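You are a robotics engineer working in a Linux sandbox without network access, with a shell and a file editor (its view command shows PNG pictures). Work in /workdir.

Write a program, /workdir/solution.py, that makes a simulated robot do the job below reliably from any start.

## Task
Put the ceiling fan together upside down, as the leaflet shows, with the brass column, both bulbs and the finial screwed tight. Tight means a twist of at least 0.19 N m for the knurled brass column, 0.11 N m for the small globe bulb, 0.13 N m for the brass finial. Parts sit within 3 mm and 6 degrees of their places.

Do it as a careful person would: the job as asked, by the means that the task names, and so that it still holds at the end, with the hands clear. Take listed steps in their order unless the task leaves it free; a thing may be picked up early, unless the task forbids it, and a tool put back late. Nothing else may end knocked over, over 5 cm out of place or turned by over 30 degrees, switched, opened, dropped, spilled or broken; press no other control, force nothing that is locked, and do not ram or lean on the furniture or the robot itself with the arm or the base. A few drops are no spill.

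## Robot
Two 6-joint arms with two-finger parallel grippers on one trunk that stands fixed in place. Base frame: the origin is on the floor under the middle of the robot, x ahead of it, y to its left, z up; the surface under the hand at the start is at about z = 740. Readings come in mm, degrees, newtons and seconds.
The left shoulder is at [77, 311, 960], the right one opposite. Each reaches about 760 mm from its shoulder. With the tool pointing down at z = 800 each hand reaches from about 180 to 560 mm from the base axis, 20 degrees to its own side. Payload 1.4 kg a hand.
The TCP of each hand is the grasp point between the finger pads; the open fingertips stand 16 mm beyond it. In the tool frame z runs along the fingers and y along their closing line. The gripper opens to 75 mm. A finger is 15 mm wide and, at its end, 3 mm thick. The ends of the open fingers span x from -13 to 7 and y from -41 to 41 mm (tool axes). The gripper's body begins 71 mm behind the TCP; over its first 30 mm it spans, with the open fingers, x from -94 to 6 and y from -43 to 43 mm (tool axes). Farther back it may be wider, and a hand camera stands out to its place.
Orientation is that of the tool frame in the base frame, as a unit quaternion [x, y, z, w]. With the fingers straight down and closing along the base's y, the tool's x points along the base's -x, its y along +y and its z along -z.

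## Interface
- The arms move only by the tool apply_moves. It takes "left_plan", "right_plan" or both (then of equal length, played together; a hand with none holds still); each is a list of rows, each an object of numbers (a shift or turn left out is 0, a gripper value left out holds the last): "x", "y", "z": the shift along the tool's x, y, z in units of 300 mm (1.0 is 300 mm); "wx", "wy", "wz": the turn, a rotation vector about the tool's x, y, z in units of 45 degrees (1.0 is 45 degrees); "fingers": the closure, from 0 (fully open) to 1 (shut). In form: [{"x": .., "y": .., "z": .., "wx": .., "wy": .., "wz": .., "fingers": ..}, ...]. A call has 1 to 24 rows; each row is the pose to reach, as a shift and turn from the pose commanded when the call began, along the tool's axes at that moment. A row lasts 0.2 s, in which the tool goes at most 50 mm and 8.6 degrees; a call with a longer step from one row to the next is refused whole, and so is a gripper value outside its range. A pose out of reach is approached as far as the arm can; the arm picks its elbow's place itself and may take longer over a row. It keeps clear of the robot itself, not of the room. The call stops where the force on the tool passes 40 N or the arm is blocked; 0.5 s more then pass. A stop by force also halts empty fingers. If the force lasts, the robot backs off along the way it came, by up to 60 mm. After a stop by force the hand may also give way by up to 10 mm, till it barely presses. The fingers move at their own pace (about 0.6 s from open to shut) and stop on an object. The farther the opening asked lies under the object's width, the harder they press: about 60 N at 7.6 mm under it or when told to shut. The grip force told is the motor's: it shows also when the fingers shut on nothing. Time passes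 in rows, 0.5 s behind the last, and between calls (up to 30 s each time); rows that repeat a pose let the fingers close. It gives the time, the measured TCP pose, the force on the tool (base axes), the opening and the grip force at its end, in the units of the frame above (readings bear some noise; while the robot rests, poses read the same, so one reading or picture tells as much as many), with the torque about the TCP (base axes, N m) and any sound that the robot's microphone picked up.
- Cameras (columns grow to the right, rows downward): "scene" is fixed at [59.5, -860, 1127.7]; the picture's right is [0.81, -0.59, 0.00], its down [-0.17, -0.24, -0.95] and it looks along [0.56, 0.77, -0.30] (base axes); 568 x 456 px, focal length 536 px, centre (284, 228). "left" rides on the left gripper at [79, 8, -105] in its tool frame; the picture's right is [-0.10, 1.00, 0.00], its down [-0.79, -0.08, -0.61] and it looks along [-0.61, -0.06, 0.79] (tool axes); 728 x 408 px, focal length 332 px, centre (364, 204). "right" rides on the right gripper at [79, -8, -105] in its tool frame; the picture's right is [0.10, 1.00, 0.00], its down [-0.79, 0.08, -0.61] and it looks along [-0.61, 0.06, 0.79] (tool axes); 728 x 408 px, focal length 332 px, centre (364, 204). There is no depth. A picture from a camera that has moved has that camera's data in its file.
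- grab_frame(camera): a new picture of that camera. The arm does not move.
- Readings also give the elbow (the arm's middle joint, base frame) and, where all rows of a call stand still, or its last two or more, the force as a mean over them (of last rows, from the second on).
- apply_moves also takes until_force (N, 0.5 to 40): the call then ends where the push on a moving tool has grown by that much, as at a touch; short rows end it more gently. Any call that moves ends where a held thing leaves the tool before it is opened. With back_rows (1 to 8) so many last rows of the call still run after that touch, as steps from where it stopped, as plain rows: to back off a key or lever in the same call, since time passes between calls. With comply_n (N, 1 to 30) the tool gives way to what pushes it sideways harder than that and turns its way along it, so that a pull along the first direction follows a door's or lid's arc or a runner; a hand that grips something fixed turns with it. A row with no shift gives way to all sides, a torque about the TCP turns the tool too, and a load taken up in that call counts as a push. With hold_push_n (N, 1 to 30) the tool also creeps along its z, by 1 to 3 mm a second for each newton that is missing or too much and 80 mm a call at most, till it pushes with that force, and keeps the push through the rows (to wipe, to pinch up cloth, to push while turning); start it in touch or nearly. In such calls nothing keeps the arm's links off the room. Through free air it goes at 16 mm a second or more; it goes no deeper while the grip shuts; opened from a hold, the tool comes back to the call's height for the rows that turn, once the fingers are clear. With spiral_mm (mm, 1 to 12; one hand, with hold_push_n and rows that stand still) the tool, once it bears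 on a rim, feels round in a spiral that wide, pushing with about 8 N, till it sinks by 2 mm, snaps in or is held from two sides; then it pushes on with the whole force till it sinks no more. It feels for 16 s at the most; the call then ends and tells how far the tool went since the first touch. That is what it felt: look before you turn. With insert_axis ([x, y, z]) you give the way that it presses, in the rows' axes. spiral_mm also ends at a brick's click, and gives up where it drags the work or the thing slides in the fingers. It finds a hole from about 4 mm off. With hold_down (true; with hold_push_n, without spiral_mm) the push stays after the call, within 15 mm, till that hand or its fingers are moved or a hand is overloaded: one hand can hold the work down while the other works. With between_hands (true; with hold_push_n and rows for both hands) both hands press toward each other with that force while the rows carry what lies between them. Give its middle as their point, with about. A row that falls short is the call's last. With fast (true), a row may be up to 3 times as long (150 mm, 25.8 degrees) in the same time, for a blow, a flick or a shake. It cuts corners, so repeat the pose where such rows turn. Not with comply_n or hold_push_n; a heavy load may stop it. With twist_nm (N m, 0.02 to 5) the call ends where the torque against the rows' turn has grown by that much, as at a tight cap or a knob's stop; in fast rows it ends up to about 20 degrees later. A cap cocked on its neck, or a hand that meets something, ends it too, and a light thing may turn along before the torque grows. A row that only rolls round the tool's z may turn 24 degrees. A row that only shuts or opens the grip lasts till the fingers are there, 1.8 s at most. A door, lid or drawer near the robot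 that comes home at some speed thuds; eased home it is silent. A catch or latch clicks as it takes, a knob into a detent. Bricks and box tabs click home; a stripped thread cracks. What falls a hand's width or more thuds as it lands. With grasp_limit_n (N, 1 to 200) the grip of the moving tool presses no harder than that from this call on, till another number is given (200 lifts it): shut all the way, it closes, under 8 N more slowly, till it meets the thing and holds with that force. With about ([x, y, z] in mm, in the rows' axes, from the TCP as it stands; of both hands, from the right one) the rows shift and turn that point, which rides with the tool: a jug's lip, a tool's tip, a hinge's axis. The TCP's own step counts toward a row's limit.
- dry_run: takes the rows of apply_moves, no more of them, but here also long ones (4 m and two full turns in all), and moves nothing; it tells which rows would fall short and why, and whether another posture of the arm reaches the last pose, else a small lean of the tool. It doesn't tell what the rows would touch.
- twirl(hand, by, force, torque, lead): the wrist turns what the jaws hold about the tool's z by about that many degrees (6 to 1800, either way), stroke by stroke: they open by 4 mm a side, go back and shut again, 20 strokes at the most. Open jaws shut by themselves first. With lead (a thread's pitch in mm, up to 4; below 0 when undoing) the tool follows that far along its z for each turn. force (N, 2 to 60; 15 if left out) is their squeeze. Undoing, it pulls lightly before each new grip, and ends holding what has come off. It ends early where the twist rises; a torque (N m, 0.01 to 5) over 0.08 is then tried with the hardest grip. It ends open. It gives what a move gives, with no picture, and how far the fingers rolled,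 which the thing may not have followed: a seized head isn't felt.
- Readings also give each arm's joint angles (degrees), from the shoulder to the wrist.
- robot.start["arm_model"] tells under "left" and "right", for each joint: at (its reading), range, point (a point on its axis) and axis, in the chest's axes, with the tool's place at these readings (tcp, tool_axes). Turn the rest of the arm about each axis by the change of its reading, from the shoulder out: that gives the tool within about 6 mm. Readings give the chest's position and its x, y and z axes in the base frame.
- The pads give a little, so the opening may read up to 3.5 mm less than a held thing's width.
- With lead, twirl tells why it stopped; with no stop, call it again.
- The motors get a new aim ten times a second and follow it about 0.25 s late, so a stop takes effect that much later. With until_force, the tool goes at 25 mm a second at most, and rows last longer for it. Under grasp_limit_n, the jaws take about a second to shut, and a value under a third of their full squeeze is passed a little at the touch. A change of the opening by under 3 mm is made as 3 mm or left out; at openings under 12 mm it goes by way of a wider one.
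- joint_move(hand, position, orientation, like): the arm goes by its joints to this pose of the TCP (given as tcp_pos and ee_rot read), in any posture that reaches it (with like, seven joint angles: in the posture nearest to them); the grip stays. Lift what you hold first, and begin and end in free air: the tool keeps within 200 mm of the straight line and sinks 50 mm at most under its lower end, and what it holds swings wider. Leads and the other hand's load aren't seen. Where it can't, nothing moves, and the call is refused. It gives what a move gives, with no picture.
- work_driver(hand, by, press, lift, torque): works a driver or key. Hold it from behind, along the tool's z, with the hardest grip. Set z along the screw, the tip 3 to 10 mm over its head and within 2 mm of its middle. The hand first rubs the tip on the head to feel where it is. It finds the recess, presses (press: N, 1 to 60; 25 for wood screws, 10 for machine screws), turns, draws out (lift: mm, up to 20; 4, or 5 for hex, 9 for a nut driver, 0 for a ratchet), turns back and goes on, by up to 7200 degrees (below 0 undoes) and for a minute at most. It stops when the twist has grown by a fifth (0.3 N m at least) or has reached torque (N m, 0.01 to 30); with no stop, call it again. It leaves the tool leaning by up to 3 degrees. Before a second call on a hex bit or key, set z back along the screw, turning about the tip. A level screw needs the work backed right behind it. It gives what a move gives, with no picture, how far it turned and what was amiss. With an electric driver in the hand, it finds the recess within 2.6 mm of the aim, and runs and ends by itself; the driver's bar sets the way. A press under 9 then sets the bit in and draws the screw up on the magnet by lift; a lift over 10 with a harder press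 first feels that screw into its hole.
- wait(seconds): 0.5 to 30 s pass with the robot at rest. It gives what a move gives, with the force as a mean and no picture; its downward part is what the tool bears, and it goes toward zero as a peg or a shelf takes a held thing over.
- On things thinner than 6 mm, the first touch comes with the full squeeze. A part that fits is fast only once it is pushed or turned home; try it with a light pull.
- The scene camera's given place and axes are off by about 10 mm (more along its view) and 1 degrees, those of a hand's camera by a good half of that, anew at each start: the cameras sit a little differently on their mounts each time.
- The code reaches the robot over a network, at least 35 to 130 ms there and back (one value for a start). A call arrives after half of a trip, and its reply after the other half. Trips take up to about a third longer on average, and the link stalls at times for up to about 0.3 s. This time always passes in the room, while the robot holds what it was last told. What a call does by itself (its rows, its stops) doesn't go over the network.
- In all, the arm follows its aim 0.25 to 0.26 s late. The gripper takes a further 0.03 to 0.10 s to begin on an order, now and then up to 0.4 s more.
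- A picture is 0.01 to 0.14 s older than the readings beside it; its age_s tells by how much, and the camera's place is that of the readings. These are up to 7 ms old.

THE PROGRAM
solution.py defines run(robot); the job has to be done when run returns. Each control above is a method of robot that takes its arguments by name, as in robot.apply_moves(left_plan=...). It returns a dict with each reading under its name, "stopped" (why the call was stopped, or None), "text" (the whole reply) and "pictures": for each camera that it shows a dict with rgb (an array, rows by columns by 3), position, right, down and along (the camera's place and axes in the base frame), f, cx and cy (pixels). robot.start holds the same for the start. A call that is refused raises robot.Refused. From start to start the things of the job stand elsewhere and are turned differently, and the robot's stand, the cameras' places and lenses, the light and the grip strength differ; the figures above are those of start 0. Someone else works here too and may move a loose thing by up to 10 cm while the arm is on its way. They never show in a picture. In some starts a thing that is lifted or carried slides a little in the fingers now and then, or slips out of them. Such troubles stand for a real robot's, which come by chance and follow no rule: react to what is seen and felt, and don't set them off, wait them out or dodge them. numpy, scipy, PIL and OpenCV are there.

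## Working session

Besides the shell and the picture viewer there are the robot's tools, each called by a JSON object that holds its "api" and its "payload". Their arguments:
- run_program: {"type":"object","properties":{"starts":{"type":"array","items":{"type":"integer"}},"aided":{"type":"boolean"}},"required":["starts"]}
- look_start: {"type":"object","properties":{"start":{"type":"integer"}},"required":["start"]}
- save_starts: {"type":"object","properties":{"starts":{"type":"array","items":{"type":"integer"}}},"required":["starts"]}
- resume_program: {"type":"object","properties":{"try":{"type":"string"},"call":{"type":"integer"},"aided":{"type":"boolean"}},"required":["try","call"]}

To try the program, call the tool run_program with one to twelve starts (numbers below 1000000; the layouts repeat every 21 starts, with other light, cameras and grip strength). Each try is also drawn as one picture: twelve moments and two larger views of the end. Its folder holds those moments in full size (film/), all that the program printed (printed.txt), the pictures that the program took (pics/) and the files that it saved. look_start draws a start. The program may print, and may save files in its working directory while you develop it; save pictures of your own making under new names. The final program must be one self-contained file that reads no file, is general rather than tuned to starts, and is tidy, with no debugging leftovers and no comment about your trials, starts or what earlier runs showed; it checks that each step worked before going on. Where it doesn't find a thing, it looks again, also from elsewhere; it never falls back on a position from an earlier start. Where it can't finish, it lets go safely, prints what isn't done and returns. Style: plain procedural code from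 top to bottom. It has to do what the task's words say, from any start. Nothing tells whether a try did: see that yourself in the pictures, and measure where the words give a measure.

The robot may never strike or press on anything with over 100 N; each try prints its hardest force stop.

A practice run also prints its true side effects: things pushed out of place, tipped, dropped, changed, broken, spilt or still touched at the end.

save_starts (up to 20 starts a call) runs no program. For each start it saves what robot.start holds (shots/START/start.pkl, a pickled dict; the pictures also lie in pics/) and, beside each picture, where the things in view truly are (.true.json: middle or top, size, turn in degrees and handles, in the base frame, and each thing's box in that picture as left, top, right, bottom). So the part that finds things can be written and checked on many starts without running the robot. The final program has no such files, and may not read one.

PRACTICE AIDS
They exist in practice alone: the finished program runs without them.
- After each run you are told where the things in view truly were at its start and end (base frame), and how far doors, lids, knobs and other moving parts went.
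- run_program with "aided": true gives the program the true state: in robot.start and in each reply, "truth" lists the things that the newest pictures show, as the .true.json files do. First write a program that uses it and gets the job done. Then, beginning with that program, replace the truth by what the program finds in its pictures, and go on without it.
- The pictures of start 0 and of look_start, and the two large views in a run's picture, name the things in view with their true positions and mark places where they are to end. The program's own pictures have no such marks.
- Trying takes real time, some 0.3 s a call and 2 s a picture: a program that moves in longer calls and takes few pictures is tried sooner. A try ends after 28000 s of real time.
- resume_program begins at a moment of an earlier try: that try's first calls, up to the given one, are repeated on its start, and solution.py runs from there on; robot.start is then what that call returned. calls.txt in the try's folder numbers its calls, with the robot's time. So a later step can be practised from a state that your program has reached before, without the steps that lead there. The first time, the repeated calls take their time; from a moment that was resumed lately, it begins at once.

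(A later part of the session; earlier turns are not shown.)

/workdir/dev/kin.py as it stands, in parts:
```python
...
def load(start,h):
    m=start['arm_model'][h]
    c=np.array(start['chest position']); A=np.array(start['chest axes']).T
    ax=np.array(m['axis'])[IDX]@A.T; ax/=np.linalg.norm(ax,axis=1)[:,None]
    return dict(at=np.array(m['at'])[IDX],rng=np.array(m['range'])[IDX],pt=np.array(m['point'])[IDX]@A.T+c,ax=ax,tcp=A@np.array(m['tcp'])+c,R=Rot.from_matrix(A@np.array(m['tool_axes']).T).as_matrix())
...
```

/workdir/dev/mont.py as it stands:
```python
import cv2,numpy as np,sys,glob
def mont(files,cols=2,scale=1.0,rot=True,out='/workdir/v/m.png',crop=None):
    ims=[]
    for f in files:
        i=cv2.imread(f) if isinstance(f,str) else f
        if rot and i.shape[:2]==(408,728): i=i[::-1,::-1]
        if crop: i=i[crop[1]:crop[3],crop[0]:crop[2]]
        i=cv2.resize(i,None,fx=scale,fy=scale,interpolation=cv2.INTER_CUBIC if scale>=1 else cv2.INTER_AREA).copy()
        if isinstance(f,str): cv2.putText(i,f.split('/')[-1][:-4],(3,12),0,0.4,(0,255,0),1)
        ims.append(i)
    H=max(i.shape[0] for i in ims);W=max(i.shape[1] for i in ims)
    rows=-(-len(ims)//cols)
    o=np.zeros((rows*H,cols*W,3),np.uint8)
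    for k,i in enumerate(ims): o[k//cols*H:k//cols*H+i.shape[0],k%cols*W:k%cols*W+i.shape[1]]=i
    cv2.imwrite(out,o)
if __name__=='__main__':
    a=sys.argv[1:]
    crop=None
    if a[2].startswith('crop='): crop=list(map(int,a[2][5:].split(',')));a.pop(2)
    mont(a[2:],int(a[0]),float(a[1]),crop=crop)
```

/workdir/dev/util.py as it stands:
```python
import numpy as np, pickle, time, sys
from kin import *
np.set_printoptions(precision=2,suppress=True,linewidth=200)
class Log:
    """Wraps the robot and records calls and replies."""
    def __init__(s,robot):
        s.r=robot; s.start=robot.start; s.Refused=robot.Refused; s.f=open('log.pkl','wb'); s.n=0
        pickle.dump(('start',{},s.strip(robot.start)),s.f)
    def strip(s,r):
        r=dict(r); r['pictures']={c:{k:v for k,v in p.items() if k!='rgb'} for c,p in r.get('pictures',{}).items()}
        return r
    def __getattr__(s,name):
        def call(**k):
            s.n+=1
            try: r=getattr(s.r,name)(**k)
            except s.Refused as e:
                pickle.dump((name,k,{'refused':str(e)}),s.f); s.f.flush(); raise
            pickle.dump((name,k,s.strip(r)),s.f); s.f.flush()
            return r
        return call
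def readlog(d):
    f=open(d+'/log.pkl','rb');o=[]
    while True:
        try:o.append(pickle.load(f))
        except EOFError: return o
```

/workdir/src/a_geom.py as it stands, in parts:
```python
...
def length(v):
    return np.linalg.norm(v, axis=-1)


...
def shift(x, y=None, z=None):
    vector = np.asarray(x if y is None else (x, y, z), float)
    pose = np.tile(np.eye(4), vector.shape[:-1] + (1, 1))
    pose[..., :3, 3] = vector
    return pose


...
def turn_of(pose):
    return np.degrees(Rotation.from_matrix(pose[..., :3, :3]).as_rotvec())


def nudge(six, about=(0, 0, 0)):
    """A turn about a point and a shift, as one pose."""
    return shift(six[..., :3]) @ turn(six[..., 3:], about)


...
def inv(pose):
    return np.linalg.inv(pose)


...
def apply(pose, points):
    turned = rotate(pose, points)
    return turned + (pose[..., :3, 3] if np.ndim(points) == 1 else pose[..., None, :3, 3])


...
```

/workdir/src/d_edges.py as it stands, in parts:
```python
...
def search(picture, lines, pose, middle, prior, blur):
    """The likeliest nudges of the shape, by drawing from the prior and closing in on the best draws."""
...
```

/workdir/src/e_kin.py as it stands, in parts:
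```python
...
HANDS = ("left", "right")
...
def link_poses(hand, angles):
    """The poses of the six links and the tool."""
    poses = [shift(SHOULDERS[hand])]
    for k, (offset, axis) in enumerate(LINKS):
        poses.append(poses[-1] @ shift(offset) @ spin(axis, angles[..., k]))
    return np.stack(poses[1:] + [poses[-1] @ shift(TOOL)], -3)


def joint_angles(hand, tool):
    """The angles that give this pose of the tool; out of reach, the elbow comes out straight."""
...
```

```bash
cd /workdir/dev; cat ../src/e_kin.py | sed -n 1,45p; sed -n 100,125p ../src/c_parts.py; cat b6_0.txt b6_1.txt | tail -3; cat > b9.py <<'EOF'
import pickle,glob,re,sys
import numpy as np
out=[]
for f in sorted(glob.glob('/workdir/runs/01[6789]_start*/log.pkl')):
    F=open(f,'rb');rows=[]
    while True:
        try: n,k,r=pickle.load(F)
        except Exception: break
        if 'left_tcp_pos' in r and n=='apply_moves':
            h='left' if 'left_plan' in k else 'right'
            m=re.search(r'would meet the other arm; short by ([\d.]+) mm',r['text'])
            out.append((f.split('/')[3],r['t'],h,r['left_joint angles'],r['right_joint angles'],float(m[1]) if m else 0,r['left_opening'],r['right_opening']))
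            if m: print(out[-1])
pickle.dump(out,open('meet.pkl','wb'));print(len(out))
EOF
python b9.py
```

```text
# ---------------------------------------------------------------- the arms' joints
# Both arms are alike. Each link has an offset and an axis; the fifth angle counts from straight ahead.

HANDS = ("left", "right")
SHOULDERS = dict(left=np.array([60.0, 300, 960]), right=np.array([60.0, -300, 960]))
LINKS = [(0 * X, Z), (20 * X, Y), (264 * Z, Y), (245 * Z - 60 * X, Y), (74.2 * Z, X), (0 * X, Z)]
TOOL = np.array([44, 0, 166.1])
LOWEST, HIGHEST = np.array([-120, -88, 22, -88, -88, -118]), np.array([120, 118, 175, 88, 88, 118])


def link_poses(hand, angles):
    """The poses of the six links and the tool."""
    poses = [shift(SHOULDERS[hand])]
    for k, (offset, axis) in enumerate(LINKS):
        poses.append(poses[-1] @ shift(offset) @ spin(axis, angles[..., k]))
    return np.stack(poses[1:] + [poses[-1] @ shift(TOOL)], -3)


def joint_angles(hand, tool):
    """The angles that give this pose of the tool; out of reach, the elbow comes out straight."""
    wrist = apply(tool, -TOOL) - SHOULDERS[hand]
    swing = heading(wrist)
    axes = spin(Z, -swing) @ tool
    lean = np.arctan2(axes[..., 0, 2], axes[..., 2, 2])
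    out = length(wrist[..., :2]) - 20 - 74.2 * np.sin(lean)
    up = wrist[..., 2] - 74.2 * np.cos(lean)
    upper, fore = 264, np.hypot(60, 245)
    elbow = np.arccos(np.clip((out ** 2 + up ** 2 - upper ** 2 - fore ** 2) / (2 * upper * fore), -1, 1))
    shoulder = np.arctan2(out, up) - np.arctan2(fore * np.sin(elbow), upper + fore * np.cos(elbow))
    elbow = elbow + np.arctan2(60, 245)
    angles = [np.radians(swing), shoulder, elbow, lean - shoulder - elbow,
              -np.arcsin(np.clip(axes[..., 1, 2], -1, 1)), np.arctan2(axes[..., 1, 0], axes[..., 1, 1])]
    return wrap(np.degrees(np.stack(angles, -1)))


def joint_axes(poses):
    return np.stack([rotate(poses[..., k, :, :], axis) for k, (_, axis) in enumerate(LINKS)], -2)


def joint_torques(poses, point, force, moment=0 * Z):
    """What a force (N) at a point and a moment (N m) come to at each joint."""
    levers = (np.asarray(point)[..., None, :] - poses[..., :6, :3, 3]) / 1000
    return (joint_axes(poses) * (np.cross(levers, force) + moment)).sum(-1)
        for a, b in zip(corners, corners[1:]):
            sight = unit(nominal_mount(hand)[:3, 3] - a)
            out = unit(np.cross(sight, b - a)) * mirror(hand)[1]
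            edges.append(edge_points(a, b, unit(out + sight), unit(out - sight), 2.5, -1))
    return dict(edges=np.vstack(edges), rounds=[], solids=[])


@lru_cache(maxsize=None)
def gripper_shape(opening):
    """The fingers and the gripper's body, in the tool's frame."""
    sections = np.array([[(x, y, z) for x in (back, 5.5) for y in (0, thick)] for z, back, thick in
                         [(16, -9, 2.5), (-11, -31, 7), (-35, -53, 17), (-50, -80, 24), (-62, -94, 25.5)]])
    pieces = [np.vstack(pair) + Y * opening / 2 for pair in (sections[:2], sections[1:4], sections[3:])]
    body = block(-94, 6, 45, -101, -62)
    return dict(bulk(body), solids=pieces + [piece * [1, -1, 1] for piece in pieces] + body["solids"])


def wrist_shape(hand):
    """The gripper's motor and the camera on its rod, in the tool's frame."""
    return bulk(join(moved(cylinder(32, -200, -101), shift(-44 * X)), block(-15, 85, 10, -140, -115),
                     moved(block(-12, 12, 12, -24, -1.5), nominal_mount(hand))))


WRISTS = {hand: wrist_shape(hand) for hand in ("left", "right")}
ARM_SHAPES = {1: bulk(block(-35, 35, 45, 0, 300)), 3: bulk(block(-80, 35, 38, -30, 105)),
              2: bulk(prism(rectangle(-95, 35, 45, -35), rectangle(-95, -25, 42, 280)))}
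('016_start53', 584.5, 'left', [27.8, 54.8, 0.0, 54.3, 72.1, 103.1, 113.1], [64.7, 33.0, 0.0, 103.0, 6.7, 149.1, 52.1], 2.0, 17.1, 29.4)
('017_start65', 210.6, 'left', [66.1, 16.0, 0.0, 99.4, 2.6, 152.2, 45.2], [20.3, 47.8, 0.0, 58.1, 75.4, 83.9, 107.3], 17.0, 40.0, 17.3)
('019_start86', 1087.0, 'right', [0.0, 32.2, 0.0, 81.2, 68.2, 29.3, -100.6], [54.3, 48.1, 0.0, 61.6, 44.6, 154.9, 57.5], 9.0, 43.5, 30.6)
('019_start86', 1087.9, 'right', [0.0, 32.2, 0.0, 81.2, 68.2, 29.3, -100.6], [54.3, 48.2, 0.0, 61.5, 44.6, 154.9, 57.5], 28.0, 43.5, 30.6)
('019_start92', 673.2, 'left', [55.4, 42.6, 0.0, 75.4, 60.7, 101.2, -103.0], [9.3, -12.7, 0.0, 134.8, 21.3, 49.1, -52.4], 6.0, 17.4, 39.9)
18484
```

```bash
cd /workdir/dev; cat > b10.py <<'EOF'
from lib import *
D=pickle.load(open('meet.pkl','rb'))
def ang(h,r):
    return (np.delete(np.array(r),2,-1)-[0,0,0,0,90,0])*([-1,1,1,1,-1,-1] if h=='left' else 1)
A={h:ang(h,[d[3+i] for d in D]) for i,h in enumerate(HANDS)}
P={h:link_poses(h,A[h]) for h in HANDS}
def segs(h):
    p=P[h];o=lambda k,v=0*Z:apply(p[:,k],np.array(v,float))
    return dict(upper=(o(1),o(2)),fore=(o(2),o(3)),wrist=(o(3),o(5)),motor=(o(5),o(6,[-44,0,-80])),fing=(o(6,[-44,0,-80]),o(6)),cam=(o(6,[0,0,-125]),o(6,[79,0,-115])))
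S={h:segs(h) for h in HANDS};t=np.linspace(0,1,9)
def dist(a,b):
    pa=a[0][:,None]+t[:,None]*(a[1]-a[0])[:,None];pb=b[0][:,None]+t[:,None]*(b[1]-b[0])[:,None]
    return length(pa[:,:,None]-pb[:,None]).min((1,2))
keys=[(a,b) for a in S['left'] for b in S['right']]
M=np.array([dist(S['left'][a],S['right'][b]) for a,b in keys]).T
for i,d in enumerate(D):
    if d[5]:
        o=np.argsort(M[i])[:6];print(d[:3],d[5],[(keys[k][0]+'/'+keys[k][1],int(M[i,k])) for k in o])
import collections
sym=collections.defaultdict(list)
for k,(a,b) in enumerate(keys): sym[tuple(sorted((a,b)))].append(k)
for key,ks in sym.items():
    v=M[:,ks].min(1);best={}
    for i in np.argsort(v)[:400]: best.setdefault((D[i][0],int(D[i][1]//60)),int(v[i]))
    if v.min()<200: print(key,[(r[0][2:].replace('_start','.'),r[1],x) for r,x in list(best.items())[:6]])
EOF
python b10.py
```

```text
('016_start53', 584.5, 'left') 2.0 [('fing/fing', 125), ('motor/fing', 134), ('cam/fing', 147), ('upper/wrist', 159), ('upper/motor', 160), ('fore/wrist', 160)]
('017_start65', 210.6, 'left') 17.0 [('fing/fore', 118), ('fing/cam', 120), ('fing/motor', 129), ('motor/fore', 129), ('fing/wrist', 130), ('cam/fore', 145)]
('019_start86', 1087.0, 'right') 9.0 [('fing/fing', 121), ('fing/motor', 129), ('fing/cam', 136), ('motor/motor', 155), ('motor/fing', 158), ('fing/wrist', 161)]
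('019_start86', 1087.9, 'right') 28.0 [('fing/fing', 121), ('fing/motor', 129), ('fing/cam', 136), ('motor/motor', 155), ('motor/fing', 157), ('fing/wrist', 161)]
('019_start92', 673.2, 'left') 6.0 [('motor/fing', 112), ('fing/fing', 113), ('wrist/fing', 125), ('cam/fing', 129), ('wrist/motor', 133), ('motor/motor', 133)]
('fore', 'upper') [('6.53', 9, 169), ('9.100', 7, 187), ('9.100', 8, 187), ('6.53', 8, 188), ('9.86', 6, 190), ('6.48', 9, 192)]
('upper', 'wrist') [('7.65', 3, 159), ('6.53', 9, 159), ('9.86', 6, 171), ('6.53', 6, 174), ('7.65', 4, 174), ('9.95', 6, 176)]
('motor', 'upper') [('7.65', 3, 155), ('6.53', 9, 160), ('9.86', 6, 171), ('7.65', 4, 171), ('6.53', 6, 174), ('9.95', 6, 176)]
('fing', 'upper') [('7.65', 3, 162), ('7.65', 4, 180), ('6.53', 9, 203), ('6.53', 6, 215), ('9.86', 6, 216), ('9.115', 8, 219)]
('cam', 'upper') [('7.65', 3, 151), ('7.65', 4, 168), ('8.90', 2, 195), ('6.53', 9, 199), ('6.53', 6, 205), ('9.86', 6, 207)]
('fore', 'fore') [('6.53', 9, 166), ('8.89', 6, 184), ('6.53', 8, 185), ('9.115', 6, 185), ('9.100', 8, 188), ('9.100', 7, 189)]
('fore', 'wrist') [('7.65', 3, 158), ('6.53', 9, 160), ('7.65', 4, 173), ('8.89', 6, 174), ('9.95', 6, 177), ('8.88', 9, 178)]
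('fore', 'motor') [('7.65', 3, 129), ('7.65', 4, 148), ('9.92', 11, 150), ('9.91', 19, 163), ('6.53', 9, 163), ('9.92', 10, 165)]
('fing', 'fore') [('7.65', 3, 118), ('7.65', 4, 126), ('9.92', 11, 150), ('9.91', 19, 162), ('9.92', 10, 165), ('6.53', 9, 169)]
('cam', 'fore') [('7.65', 3, 145), ('7.65', 4, 159), ('6.53', 10, 196), ('6.53', 9, 198), ('9.91', 19, 200), ('8.104', 17, 204)]
('wrist', 'wrist') [('9.92', 11, 195), ('6.53', 10, 200), ('6.53', 9, 200), ('6.47', 0, 206), ('9.91', 19, 206), ('8.104', 17, 207)]
('motor', 'wrist') [('9.92', 11, 133), ('9.92', 10, 147), ('6.47', 1, 148), ('6.47', 0, 150), ('9.91', 19, 151), ('8.104', 17, 152)]
('fing', 'wrist') [('9.92', 11, 125), ('7.65', 3, 128), ('9.91', 23, 129), ('9.91', 19, 135), ('9.92', 26, 137), ('9.92', 10, 137)]
('cam', 'wrist') [('9.86', 8, 172), ('9.92', 11, 191), ('6.53', 10, 194), ('6.53', 9, 196), ('9.92', 3, 197), ('9.91', 19, 198)]
('motor', 'motor') [('6.47', 0, 124), ('6.47', 1, 128), ('7.75', 2, 130), ('9.92', 16, 131), ('9.119', 20, 133), ('9.92', 11, 133)]
('fing', 'motor') [('8.85', 27, 99), ('9.119', 23, 99), ('9.87', 19, 99), ('9.91', 23, 100), ('8.84', 26, 100), ('7.75', 2, 101)]
('cam', 'motor') [('9.86', 8, 102), ('7.63', 8, 124), ('7.63', 9, 125), ('7.63', 5, 125), ('8.84', 5, 125), ('9.92', 3, 125)]
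('fing', 'fing') [('9.86', 8, 74), ('7.63', 5, 76), ('7.63', 8, 76), ('8.93', 5, 78), ('7.63', 4, 79), ('7.63', 9, 79)]
('cam', 'fing') [('9.86', 8, 93), ('8.89', 3, 103), ('8.84', 9, 108), ('9.119', 22, 109), ('7.63', 5, 109), ('8.84', 5, 112)]
('cam', 'cam') [('9.86', 8, 161), ('6.53', 8, 177), ('6.53', 10, 178), ('8.89', 3, 184), ('6.53', 9, 185), ('8.84', 5, 185)]
```

```bash
cd /workdir/dev; cat > b11.py <<'EOF'
from lib import *
run,t0,t1=sys.argv[1],float(sys.argv[2]),float(sys.argv[3])
f=open('/workdir/runs/%s/log.pkl'%run,'rb');aim={}
def ang(h,r): return (np.delete(np.array(r),2,-1)-[0,0,0,0,90,0])*([-1,1,1,1,-1,-1] if h=='left' else 1)
while True:
    try: n,k,r=pickle.load(f)
    except Exception: break
    if 'left_tcp_pos' not in r: continue
    if n=='joint_move':
        T=shift(np.array(k['position']));T[:3,:3]=Rotation.from_quat(k['orientation']).as_matrix();aim[k['hand']]=T
    if n=='apply_moves':
        h='left' if 'left_plan' in k else 'right';p=k[h+'_plan']
        rows=[aim[h]@nudge(np.array([q.get(c,0) for c in('x','y','z','wx','wy','wz')])*[300,300,300,45,45,45]) for q in p];aim[h]=rows[-1]
        if t0<=r['t']<=t1:
            a=ang(h,r[h+'_joint angles']);J=joint_angles(h,np.array(rows))
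            print('%.1f'%r['t'],h,len(p),'q',a,'aim-q',(J[-1]-a).round(1),'prev',(J[-2]-a).round(1) if len(J)>1 else '','F',r[h+'_contact_force'],'M',r[h+'_torque'])
            if len(sys.argv)>4: print(r['text'][:300])
EOF
python b11.py 019_start92 590 624;python b11.py 019_start92 601 602 1
```

```text
590.9 left 12 q [-49.4  46.8  58.2  78.9   3.9 103.5] aim-q [ 1.3  1.6 -3.2  0.5 -1.  -0.5] prev [ 0.8  3.3 -4.2  1.1 -0.3  0.1] F [2.2, -1.8, 0.2] M [0.08, -0.06, 0.01]
595.6 right 17 q [  9.2 -12.5 135.   21.3 -40.9 -52.4] aim-q [-0.2 -0.5 -0.4  0.3 -0.5 -0.1] prev [ 0.3 -1.2  0.6 -0.5 -1.1 -0.7] F [-0.1, 0.2, -1.6] M [0.02, -0.01, -0.01]
598.6 left 10 q [-50.   42.   69.8  66.1   2.4 101.7] aim-q [ 0.9  0.7 -2.8  0.3 -1.1  0.4] prev [ 1.4 -0.9 -1.8 -0.4 -1.8 -0.3] F [0.2, 0.5, -1.7] M [0.04, -0.08, 0.02]
601.6 left 9 q [-50.1  42.5  70.7  66.3   2.6 102.7] aim-q [ 1.3  0.7 -2.7  0.3 -0.8  0.3] prev [ 1.8  2.1 -1.9  0.9  0.   0.8] F [0.0, 0.4, -1.2] M [0.04, -0.05, -0.03]
603.9 left 9 q [-49.9  42.5  71.2  65.9   2.4 102.5] aim-q [ 1.3  1.  -3.4  0.7 -0.8  0.6] prev [ 2.   2.6 -2.8  1.3 -0.1  1.2] F [-0.8, -0.1, -1.9] M [0.04, -0.08, 0.0]
606.5 left 10 q [-49.7  42.8  70.7  65.7   2.1 102.7] aim-q [ 1.3  0.8 -2.9  1.  -0.6  0.5] prev [ 2.2  2.6 -2.3  1.7 -0.   1.2] F [-0.8, 0.8, -0.6] M [0.01, -0.12, -0.01]
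609.1 left 10 q [-49.2  43.   70.4  66.5   2.1 103.2] aim-q [ 0.9  0.6 -2.6  0.3 -0.6  0. ] prev [ 1.9  2.4 -2.   1.2 -0.1  0.8] F [0.9, 0.4, -1.7] M [0.1, -0.08, 0.0]
612.2 left 9 q [-49.6  42.9  71.3  64.2   0.6 103.3] aim-q [ 0.8  0.4 -1.8  1.3 -0.1  0.1] prev [ 0.8  0.4 -1.8  2.1  0.3  0.1] F [3.0, -1.1, 0.1] M [0.02, -0.11, -0.01]
614.6 left 9 q [-49.9  42.9  71.5  64.   -0.2 103.3] aim-q [ 0.8  0.3 -1.1  0.7 -0.1  0.2] prev [ 0.8  0.3 -1.1  0.7  0.4  0.2] F [2.5, -0.9, 0.4] M [0.06, -0.11, 0.01]
616.9 left 9 q [-50.2  42.9  71.9  63.9  -1.1 103.2] aim-q [ 0.8  0.3 -1.3  0.6  0.   0.3] prev [ 0.8  0.3 -1.3  0.6  0.6  0.3] F [2.9, -1.4, 0.4] M [0.03, -0.12, 0.0]
619.3 left 9 q [-50.6  42.8  72.3  63.3  -2.  103.2] aim-q [ 0.9  0.3 -1.3  1.   0.2  0.2] prev [ 0.9  0.3 -1.3  1.9  0.8  0.2] F [2.2, 0.3, 0.3] M [0.02, -0.09, 0.0]
621.7 left 9 q [-50.9  42.8  73.1  62.7  -3.2 103.2] aim-q [ 0.8  0.3 -1.7  1.3  0.6  0.2] prev [ 0.8  0.3 -1.7  2.3  1.3  0.2] F [3.3, -1.6, -0.2] M [0.03, -0.15, 0.07]
623.4 left 6 q [-51.2  42.8  73.5  62.2  -3.8 102.9] aim-q [ 0.8  1.  -1.3  1.1  0.6  0.5] prev [ 0.8  2.7 -1.3  1.1  0.6  0.5] F [2.3, -0.9, 1.5] M [0.09, -0.12, 0.1]
601.6 left 9 q [-50.1  42.5  70.7  66.3   2.6 102.7] aim-q [ 1.3  0.7 -2.7  0.3 -0.8  0.3] prev [ 1.8  2.1 -1.9  0.9  0.   0.8] F [0.0, 0.4, -1.2] M [0.04, -0.05, -0.03]
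t: 601.6
left_tcp_pos: [381.1, -29.6, 871.1]
left_ee_rot: [0.972, 0.234, -0.019, 0.014]
left_contact_force: [0.0, 0.4, -1.2]
left_torque: [0.04, -0.05, -0.03]
left_opening: 17.4
left_grasp_force: 52.7
left_joint angles: [50.1, 42.5, 0.0, 70.7, 66.3, 87.4, -102.7]
left_elbow: [187.0, 148.1, 1155.0]
r
```

```bash
cd /workdir; for f in runs/01[89]_start*/trace.txt; do awk -v f=$(echo $f | cut -d/ -f2) '/> enter/{p=($0~/paddle 4/);n=0;if(p)printf "\n%s %s %s %s %s %s: ",f,$4,$7,$8,$9,$12} p&&/= settle/{n++; if(n<=2){match($0,/\[[^]]*\]/);printf "%s",substr($0,RSTART,RLENGTH)}} p&&/= line_up/{printf " n=%d",n;p=0}' $f; done | grep -v "^$"; tail -n1 dev/b6_0.txt dev/b6_1.txt
```

```text
018_start101 left [427 -30 835 -155]: [-0.01 -0.15 -0.07 0.49 -0.2 -0.08][-0.03 -0.03 -0.01 0.09 -0.34 0] n=4
018_start104 left [435 -31 835 -154]: [0.07 -0.14 0.29 -0.2 -0.07 -0.08][0.06 -0.01 -0.04 0.19 -0.05 -0.11] n=5
018_start84 left [438 -25 835 -156]: [-0.27 -0.85 0.72 -0.42 0.02 0.07][-0.1 -0.2 0.73 -0.15 0.04 0.08] n=5
018_start85 left [437 -30 835 -153]: [0.45 -4.66 7.81 -5.84 0.92 0.37][0.27 -3.87 6.77 -5.73 0.52 0.17] n=14
018_start88 left [459 -21 835 -155]: [0.03 -0.41 0.34 -0.09 -0.25 -0.04][-0.03 -0.04 -0.12 0.3 0 0] n=3
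018_start90 left [435 -32 835 -154]: [0.05 0.28 -0.26 0.33 -0.24 -0.18][-0.04 -0.03 -0.03 0 0 -0.02] n=2
018_start93 left [451 5 835 -151]: [-0.05 -0.28 0.14 -0.15 -0.24 -0.09] n=1
018_start98 left [439 -33 835 -152]: [-0.2 -0.58 0.92 -0.48 0.08 -0.12][-0.01 -0.08 0.53 -0.37 -0.01 -0.12] n=3
019_start100 left [446 -9 835 -156]: [-0.1 0.17 -0.14 0.21 -0.27 -0.28][0.03 -0.08 0.01 -0.33 -0.06 0] n=8
019_start102 left [442 -26 835 -153]: [0.17 -0.04 -0.17 -0.08 -0.01 -0.02][-0.02 -0.01 -0.03 0.01 0.01 0] n=2
019_start103 left [442 -27 835 -157]: [-0.14 -0.05 -0.73 0.24 -0.06 -0.13][0.18 -0.36 0.48 -0.33 -0.06 0.17] n=3
019_start109 left [441 6 835 -157]: [-0.02 -0.77 0.57 -0.32 -0.27 -0.17][0.07 -0.3 0.9 -0.23 -0.05 -0.06] n=6
019_start115 left [446 -34 835 -161]: [-0.05 -0.37 0.14 -0.16 -0.12 0.11] n=1
019_start119 left [437 -34 835 -152]: [-0.05 0.07 -0.19 0.14 -0.24 -0.07][-0.06 -0.02 -0.03 -0.02 -0.12 0] n=2
019_start86 left [438 -31 835 -153]: [0.09 0 -0.4 0.07 -0.43 -0.19][-0.06 0.07 -0.21 0.18 -0.36 0.1] n=3
019_start87 left [432 -28 835 -153]: [0.07 0.05 -0.16 0.17 -0.14 -0.19][-0.06 -0.02 -0.09 0.05 -0.28 0] n=2
019_start91 left [445 -25 835 -152]: [-0.02 -0.03 -0.44 -0.02 -0.1 -0.35][0.06 -0.04 0.04 0.03 -0.12 0] n=3
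019_start92 left [407 -14 835 -153]: [-1.34 -0.83 2.01 -0.12 0.82 -0.23][-1.13 -0.88 2.53 -0.47 0.62 -0.44] n=9
019_start92 left [423 -20 835 -154]: [0.1 -0.22 0.55 -0.04 -0.1 0][-0.09 0.18 0.24 0 -0.29 0.03] n=5
019_start95 left [436 -28 835 -153]: [-0.2 -0.44 0.29 -0.1 -0.46 -0.21][0.13 0.39 -0.54 0.15 -0.16 0] n=4
019_start99 left [437 -30 835 -153]: [-0.04 -0.04 -0.08 0.15 -0.22 -0.08][0.04 0.02 -0.07 0.27 -0.2 0.01] n=4
==> dev/b6_0.txt <==
018_start101 45

==> dev/b6_1.txt <==
018_start104 47
```

```bash
cd /workdir/dev; python b11.py 019_start92 530 591 | grep left | sed 's/prev.*F/F/' | cut -c1-150
```

```text
530.4 left 6 q [19.  45.7 93.  56.8 -5.1 16.1] aim-q [ 0.4 -0.1 -2.3  0.6  0.2 -0.2] F [0.7, 0.4, 0.5] M [-0.04, 0.01, 0.03]
531.6 left 1 q [19.  45.6 93.  56.5 -5.9 16.4] aim-q [ 0.4 -0.  -2.3  0.9  1.  -0.5] F [1.8, 0.8, 0.1] M [-0.05, 0.04, 0.05]
532.4 left 1 q [19.1 45.6 93.  56.5 -5.9 16.4] aim-q [ 0.3 -0.  -2.3  0.9  1.  -0.5] F [0.9, 0.3, 0.2] M [0.04, -0.01, 0.0]
534.8 left 9 q [18.5 40.9 89.  66.1 -6.  16.4] aim-q [ 0.4  0.2 -1.6  0.2  0.1 -0.3] F [0.3, -0.2, -0.8] M [0.02, -0.01, 0.04]
537.5 left 11 q [10.  -3.  97.2 77.5  1.2  8.9] aim-q [ 0.5  0.5 -0.9 -1.1  0.  -0.4] F [-0.6, 0.1, -1.0] M [-0.03, 0.01, 0.01]
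539.4 left 1 q [ 9.9 -3.  97.2 77.5  1.1  8.9] aim-q [ 0.6  0.5 -0.9 -1.1  0.1 -0.4] F [-0.5, -0.2, -0.7] M [0.0, 0.01, 0.0]
543.4 left 17 q [-38.9  25.1  94.9  18.7 -10.9 -14.8] aim-q [ 1.1  0.4 -2.2 -0.5 -0.8  0.8] F [-0.3, 0.2, -1.0] M [-0.02, -0.03, 0.01]
547.1 left 7 q [-38.6  29.5  94.9  12.3 -10.9 -14.6] aim-q [ 1.2  0.6 -0.9 -0.1 -0.5  1. ] F [-0.7, -0.4, -0.6] M [-0.03, 0.0, 0.03]
549.3 left 7 q [-38.   32.3  95.5   9.4 -10.9 -14. ] aim-q [ 1.1  0.6 -1.2  0.  -0.4  0.7] F [0.4, -0.7, 0.2] M [0.01, 0.01, 0.0]
551.2 left 5 q [-37.8  32.5  95.5   9.4 -10.9 -13.9] aim-q [ 1.   0.5 -1.2  0.  -0.3  0.8] F [0.1, -0.2, 0.1] M [-0.02, -0.02, -0.01]
552.9 left 5 q [-37.8  32.5  95.6   9.4 -10.9 -13.3] aim-q [ 1.1  0.5 -1.5  0.  -0.2  0.4] F [1.5, -0.6, 1.1] M [0.02, -0.01, -0.03]
554.3 left 1 q [-37.6  32.5  95.7   9.5 -11.5 -13.7] aim-q [ 0.9  0.5 -1.6 -0.1  0.4  0.8] F [0.8, 3.0, 2.2] M [-0.52, 0.22, -0.23]
556.5 left 8 q [-39.9  26.3 105.5   5.8 -14.8 -17.6] aim-q [ 0.5 -1.7 -1.9  3.   0.5  1.2] F [9.8, -2.9, -7.2] M [0.01, 0.29, 0.02]
558.3 left 5 q [-39.9  26.3 106.3   4.2 -15.1 -17.5] aim-q [ 0.5  0.3 -1.3  1.4  0.2  0.3] F [1.4, 1.8, -0.1] M [-0.23, -0.25, -0.1]
559.7 left 1 q [-40.4  26.3 106.3   5.  -14.7 -17.6] aim-q [ 1.   0.3 -1.3  0.6 -0.2  0.4] F [1.2, -0.4, 0.2] M [0.04, -0.02, 0.0]
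562.3 left 10 q [-42.1  16.9 104.4  16.7 -14.8 -19.2] aim-q [ 1.3  1.1 -1.  -0.8 -0.6  1.2] F [-0.2, -0.6, 0.0] M [0.04, 0.01, -0.02]
564.9 left 1 q [-42.1  16.9 104.4  16.7 -14.8 -19.2] aim-q [ 1.3  1.1 -1.  -0.8 -0.6  1.2] F [-0.3, -0.9, 0.0] M [-0.01, 0.02, -0.01]
569.5 left 20 q [ 20.8  29.7 100.8  53.1  -2.   19.2] aim-q [-0.  -0.1 -1.1  0.1  0.5 -1.3] F [0.9, 0.4, 0.3] M [0.03, 0.0, -0.03]
571.9 left 7 q [ 20.8  33.3 105.8  44.9  -1.6  18.8] aim-q [-0.1 -0.  -2.1  0.2  0.4 -0.8] F [0.7, 0.6, -0.7] M [0.02, 0.0, 0.03]
574.0 left 6 q [ 20.6  35.6 105.8  42.3  -1.6  18.3] aim-q [ 0.   0.2 -1.9  0.4  0.2 -0.7] F [0.0, 0.5, 0.3] M [-0.02, -0.05, 0.02]
575.9 left 5 q [ 20.6  35.9 105.7  42.5  -1.6  17.9] aim-q [ 0.1  0.  -2.   0.3  0.3 -0.3] F [-0.9, -0.1, -1.1] M [-0.02, -0.01, 0.02]
577.7 left 5 q [ 20.6  35.9 105.6  42.4  -1.6  17.9] aim-q [ 0.1  0.  -1.9  0.4  0.2 -0.4] F [-0.8, 0.2, -0.1] M [0.01, -0.01, 0.01]
579.1 left 1 q [ 20.6  35.9 105.6  42.4  -2.1  18.1] aim-q [ 0.1  0.  -1.9  0.4  0.7 -0.6] F [0.0, 0.1, 0.3] M [0.04, -0.03, 0.06]
581.3 left 8 q [ 20.6  31.1 103.5  50.4  -2.1  18.1] aim-q [ 0.  -0.2 -1.8 -0.2  0.1 -0.2] F [0.5, -0.1, -1.3] M [-0.02, 0.13, 0.05]
587.8 left 24 q [-48.5  18.6  55.9  79.7   4.3 103.8] aim-q [ 0.  -0.9 -1.9  0.1 -0.6  1.2] F [-0.6, 0.2, -1.6] M [0.06, -0.11, 0.06]
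590.9 left 12 q [-49.4  46.8  58.2  78.9   3.9 103.5] aim-q [ 1.3  1.6 -3.2  0.5 -1.  -0.5] F [2.2, -1.8, 0.2] M [0.08, -0.06, 0.01]
```

```bash
cd /workdir/dev; cat > b12.py <<'EOF'
from lib import *
import re
def ang(h,r): return (np.delete(np.array(r),2,-1)-[0,0,0,0,90,0])*([-1,1,1,1,-1,-1] if h=='left' else 1)
def events(run):
    f=open('/workdir/runs/%s/log.pkl'%run,'rb');aim={};seg={h:[] for h in HANDS};out=[]
    while True:
        try: n,k,r=pickle.load(f)
        except Exception: break
        if n=='joint_move':
            h=k['hand'];T=shift(np.array(k['position']));T[:3,:3]=Rotation.from_quat(k['orientation']).as_matrix();aim[h]=T
            seg[h].append([r.get('t'),'jm '+str(r.get('stopped')),[]])
        if 'left_tcp_pos' not in r: continue
        if n=='apply_moves':
            h='left' if 'left_plan' in k else 'right';p=k[h+'_plan']
            aim[h]=aim[h]@nudge(np.array([p[-1].get(c,0) for c in('x','y','z','wx','wy','wz')])*[300,300,300,45,45,45])
            a=ang(h,r[h+'_joint angles'])
            if r['stopped']:
                aim[h]=link_poses(h,a)[6];seg[h].append([r['t'],'stop '+r['stopped'][:60],[]])
            elif length(np.array(r[h+'_contact_force']))<3 and len(p)>1 and len(p)<24: seg[h][-1][2].append(np.r_[r['t'],joint_angles(h,aim[h])-a,(aim[h]-link_poses(h,a)[6])[:3,3],turn_of(aim[h]@inv(link_poses(h,a)[6]))])
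    return seg
if __name__=='__main__':
  for run in sys.argv[1:]:
    seg=events(run)
    for h in HANDS:
        for t,why,rows in seg[h]:
            rows=np.array(rows)
            if len(rows)>3:
                for part in np.array_split(rows,max(1,len(rows)//45)): print(run[-3:],h[0],'%.0f'%part[0,0],why[:30],len(part),np.median(part[:,1:7],0).round(1),np.median(part[:,7:],0).round(1))
            else: print(run[-3:],h[0],t,why)
EOF
python b12.py 019_start92 018_start85 | grep " l "
```

```text
t92 l 4 jm None 52 [ 0.2 -0.  -0.9  0.3 -0.1  0. ] [ 3.4  0.8  4.4  0.  -0.6  0.3]
t92 l 477 jm None 51 [ 0.9  0.5 -1.6  0.5 -0.4  0.3] [10.4  3.   4.9  0.1 -1.2  0.7]
t92 l 677 jm None 12 [ 0.1 -0.3 -0.3 -0.1  0.  -0. ] [ 1.8 -0.3  4.2 -0.3 -0.5  0.1]
t92 l 734.9 stop stopped in row 9 (left hand): the arm was blocked; the comma
t92 l 735.6 jm None
t92 l 740.4 stop stopped in row 8 (left hand): the arm was blocked; the comma
t92 l 741.1 jm None
t92 l 745.9 stop stopped in row 9 (left hand): the arm was blocked; the comma
t92 l 746.7 jm None
t92 l 751.5 stop stopped in row 9 (left hand): the arm was blocked; the comma
t92 l 754 jm None 50 [-0.  -0.5 -0.4 -0.1  0.1 -0. ] [ 1.9 -1.7  4.4 -0.5 -0.5  0.1]
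t92 l 1063 jm None 50 [-0.1 -0.3 -0.2  0.1  0.2  0.1] [-0.4 -0.9  2.8 -0.1 -0.3 -0.2]
t92 l 1562 jm None 50 [-0.  -0.3 -0.2  0.1  0.3  0.1] [-1.2 -0.5  4.  -0.3 -0.4 -0.4]
t85 l 6 jm None 45 [-0.  -0.2 -0.3 -0.1  0.  -0. ] [ 1.7 -0.5  3.4 -0.1 -0.5 -0. ]
t85 l 600 jm None 45 [-0.4  2.1 -4.5  4.7 -1.5 -0.3] [ 2.6 -3.4  5.1  2.3  0.7  0.1]
t85 l 831.4 stop stopped in row 10 (left hand): the arm was blocked; the comm
t85 l 836 jm None 56 [ 0.  -0.3 -0.3 -0.2  0.   0. ] [ 2.4 -0.8  4.6 -0.3 -0.6 -0. ]
t85 l 1347 jm None 55 [-0.  -0.3 -0.2  0.2  0.4  0.1] [-0.6 -0.8  3.6 -0.2 -0.4 -0.3]
```

```bash
cd /workdir/dev; cat > b13.py <<'EOF'
from b12 import *
import glob
for run in sorted(r.split('/')[-1] for r in glob.glob('/workdir/runs/01[789]_start*')):
    seg=events(run)
    for h in HANDS:
        for t,why,rows in seg[h]:
            rows=np.array(rows)
            if len(rows)>8:
                med=np.array([np.median(rows[i:i+9,1:7],0) for i in range(len(rows)-8)])-[0,-.3,-.3,0,0,0]
                bad=np.flatnonzero(np.abs(med).max(1)>1.15)
                if len(bad): print(run,h,why[:20],'from %.0f'%t,'bad %.0f..%.0f n=%d'%(rows[bad[0]+4,0],rows[bad[-1]+4,0],len(bad)),med[bad[np.abs(med[bad]).max(1).argmax()]].round(1))
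EOF
python b13.py
```

```text
017_start63 left jm None from 1081 bad 1185..1212 n=4 [ 0.2  0.2 -1.2  0.1 -0.  -0.1]
017_start65 left jm None from 1 bad 212..335 n=13 [-3.3 15.8 -0.2  0.4 -7.8  0.5]
017_start66 right jm None from 280 bad 955..1065 n=8 [ 0.1  0.2 -0.3  0.3  1.4  1.8]
017_start69 right jm None from 2 bad 394..779 n=10 [ 0.  -0.4 -0.2 -1.6 -0.  -0.1]
017_start71 right jm None from 2 bad 229..716 n=27 [-0.  -0.2 -0.1  1.5  0.4  0. ]
017_start74 right jm None from 215 bad 882..993 n=10 [ 0.   0.1 -0.   0.2  1.5  1.9]
017_start75 left jm None from 1 bad 885..954 n=35 [-0.   0.1  0.3 -0.3  1.6  0.6]
017_start75 right jm None from 2 bad 233..400 n=14 [-0.1 -0.4 -0.5 -1.5 -0.   0. ]
017_start78 right jm None from 2 bad 272..299 n=3 [-0.  -0.1  0.2  1.2  0.4  0.1]
017_start79 right jm None from 2 bad 981..1042 n=29 [-0.1  0.1 -0.1  0.1  1.2  1.9]
017_start80 left jm None from 1 bad 362..369 n=3 [-0.   0.3 -0.1  0.1  1.3  1.4]
017_start83 left jm None from 1 bad 628..677 n=22 [ 0.1  0.2 -0.2  0.1  1.9  0.7]
017_start83 right jm None from 2 bad 366..406 n=13 [-0.  -0.6 -0.3 -1.8  0.1  0. ]
018_start101 left jm None from 1 bad 605..876 n=9 [ 0.2 -0.1  0.5 -0.2  1.9  2. ]
018_start101 right jm None from 2 bad 1228..1255 n=6 [ 0.1 -0.3 -0.2 -1.6  0.1 -0. ]
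018_start104 left jm None from 2 bad 779..864 n=4 [ 0.1 -0.1  0.1 -0.   1.2  1.3]
018_start104 right jm None from 2 bad 661..1278 n=16 [ 0.  -0.3 -0.4 -1.8  0.1  0. ]
018_start84 right jm None from 470 bad 1118..1813 n=15 [ 0.1  0.1 -0.   0.2  1.4  1.5]
018_start85 left jm None from 1 bad 600..807 n=41 [-0.5  3.3 -7.3  5.9 -1.4 -1. ]
018_start85 right jm None from 2 bad 1174..1550 n=11 [ 0.1 -0.8 -0.3 -1.7  0.  -0.1]
018_start88 left jm None from 876 bad 1054..1119 n=6 [-0.  -0.2 -0.   1.2  0.2 -0.2]
018_start88 right jm None from 306 bad 957..1755 n=46 [-0.1  0.9 -1.7  0.9 -0.  -0.1]
018_start89 left jm None from 1 bad 502..730 n=19 [ 0.2  0.2 -1.5  0.8 -0.  -0.1]
018_start90 right jm None from 2 bad 931..1303 n=33 [-0.2 -0.2 -1.4 -1.7 -0.1 -0.3]
018_start93 left jm None from 615 bad 1586..1590 n=4 [-0.  -0.   0.1 -0.   1.2  0.5]
018_start93 right jm None from 2 bad 967..1306 n=13 [ 0.  -0.7 -0.6 -1.7 -0.  -0.2]
018_start98 right jm None from 377 bad 783..1097 n=9 [ 0.  -0.1 -0.  -0.   1.5  1.6]
019_start100 left jm None from 778 bad 1821..1828 n=5 [-0.   0.3 -0.1  0.2  1.3  0.5]
019_start100 right jm None from 2 bad 1043..1525 n=31 [ 0.2 -0.  -0.1  0.3  1.6  2.1]
019_start102 left jm None from 1 bad 1769..1771 n=2 [-0.   0.3 -0.2  0.3  1.4  0.5]
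019_start102 right jm None from 2 bad 940..1494 n=18 [-0.1 -0.4 -0.3 -1.6 -0.1 -0.1]
019_start103 right jm None from 2 bad 887..1521 n=35 [ 0.  -0.4 -0.4 -1.9 -0.  -0.1]
019_start109 right jm None from 2 bad 928..1353 n=17 [ 0.  -0.3 -0.5 -1.6  0.1  0.1]
019_start115 right jm None from 2 bad 860..1296 n=19 [-0.1 -0.3 -0.6 -1.4 -0.1  0. ]
019_start119 right jm None from 2 bad 1612..1619 n=5 [-0.   0.3 -0.1 -0.3  1.5  0.6]
019_start86 right jm None from 2 bad 912..1021 n=7 [ 0.   0.2 -0.2  0.3  1.4  1.7]
019_start86 right jm None from 1089 bad 1423..1449 n=6 [ 0.  -0.4 -0.3 -2.   0.1 -0. ]
019_start87 left jm None from 1 bad 1570..1583 n=6 [ 0.1  0.3 -0.   0.1  1.4  0.4]
019_start87 right jm None from 2 bad 819..1304 n=18 [ 0.1 -0.5 -0.4 -1.3 -0.   0. ]
019_start91 left jm None from 1 bad 1580..1580 n=1 [0.1 0.1 0.1 0.1 1.2 0.4]
019_start91 right jm None from 2 bad 851..1291 n=12 [ 0.1 -0.3 -0.3 -1.6 -0.   0.1]
019_start92 left jm None from 1 bad 422..661 n=51 [ 0.9  1.  -2.4  0.4 -0.6 -0.2]
019_start92 left jm None from 752 bad 1063..1784 n=12 [-0.  -0.1  0.3  0.1  1.4  0.5]
019_start92 right jm None from 509 bad 1480..1506 n=7 [-0.2 -0.3 -0.4 -1.7  0.1 -0.1]
019_start95 left jm None from 1 bad 938..949 n=5 [ 0.1 -0.   0.2  0.1  1.9  1.8]
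019_start95 right jm None from 2 bad 1277..1601 n=14 [ 0.  -0.2 -0.4 -1.5  0.1  0. ]
019_start99 right jm None from 2 bad 874..1317 n=12 [ 0.1 -0.2 -0.6 -1.4 -0.  -0. ]
```

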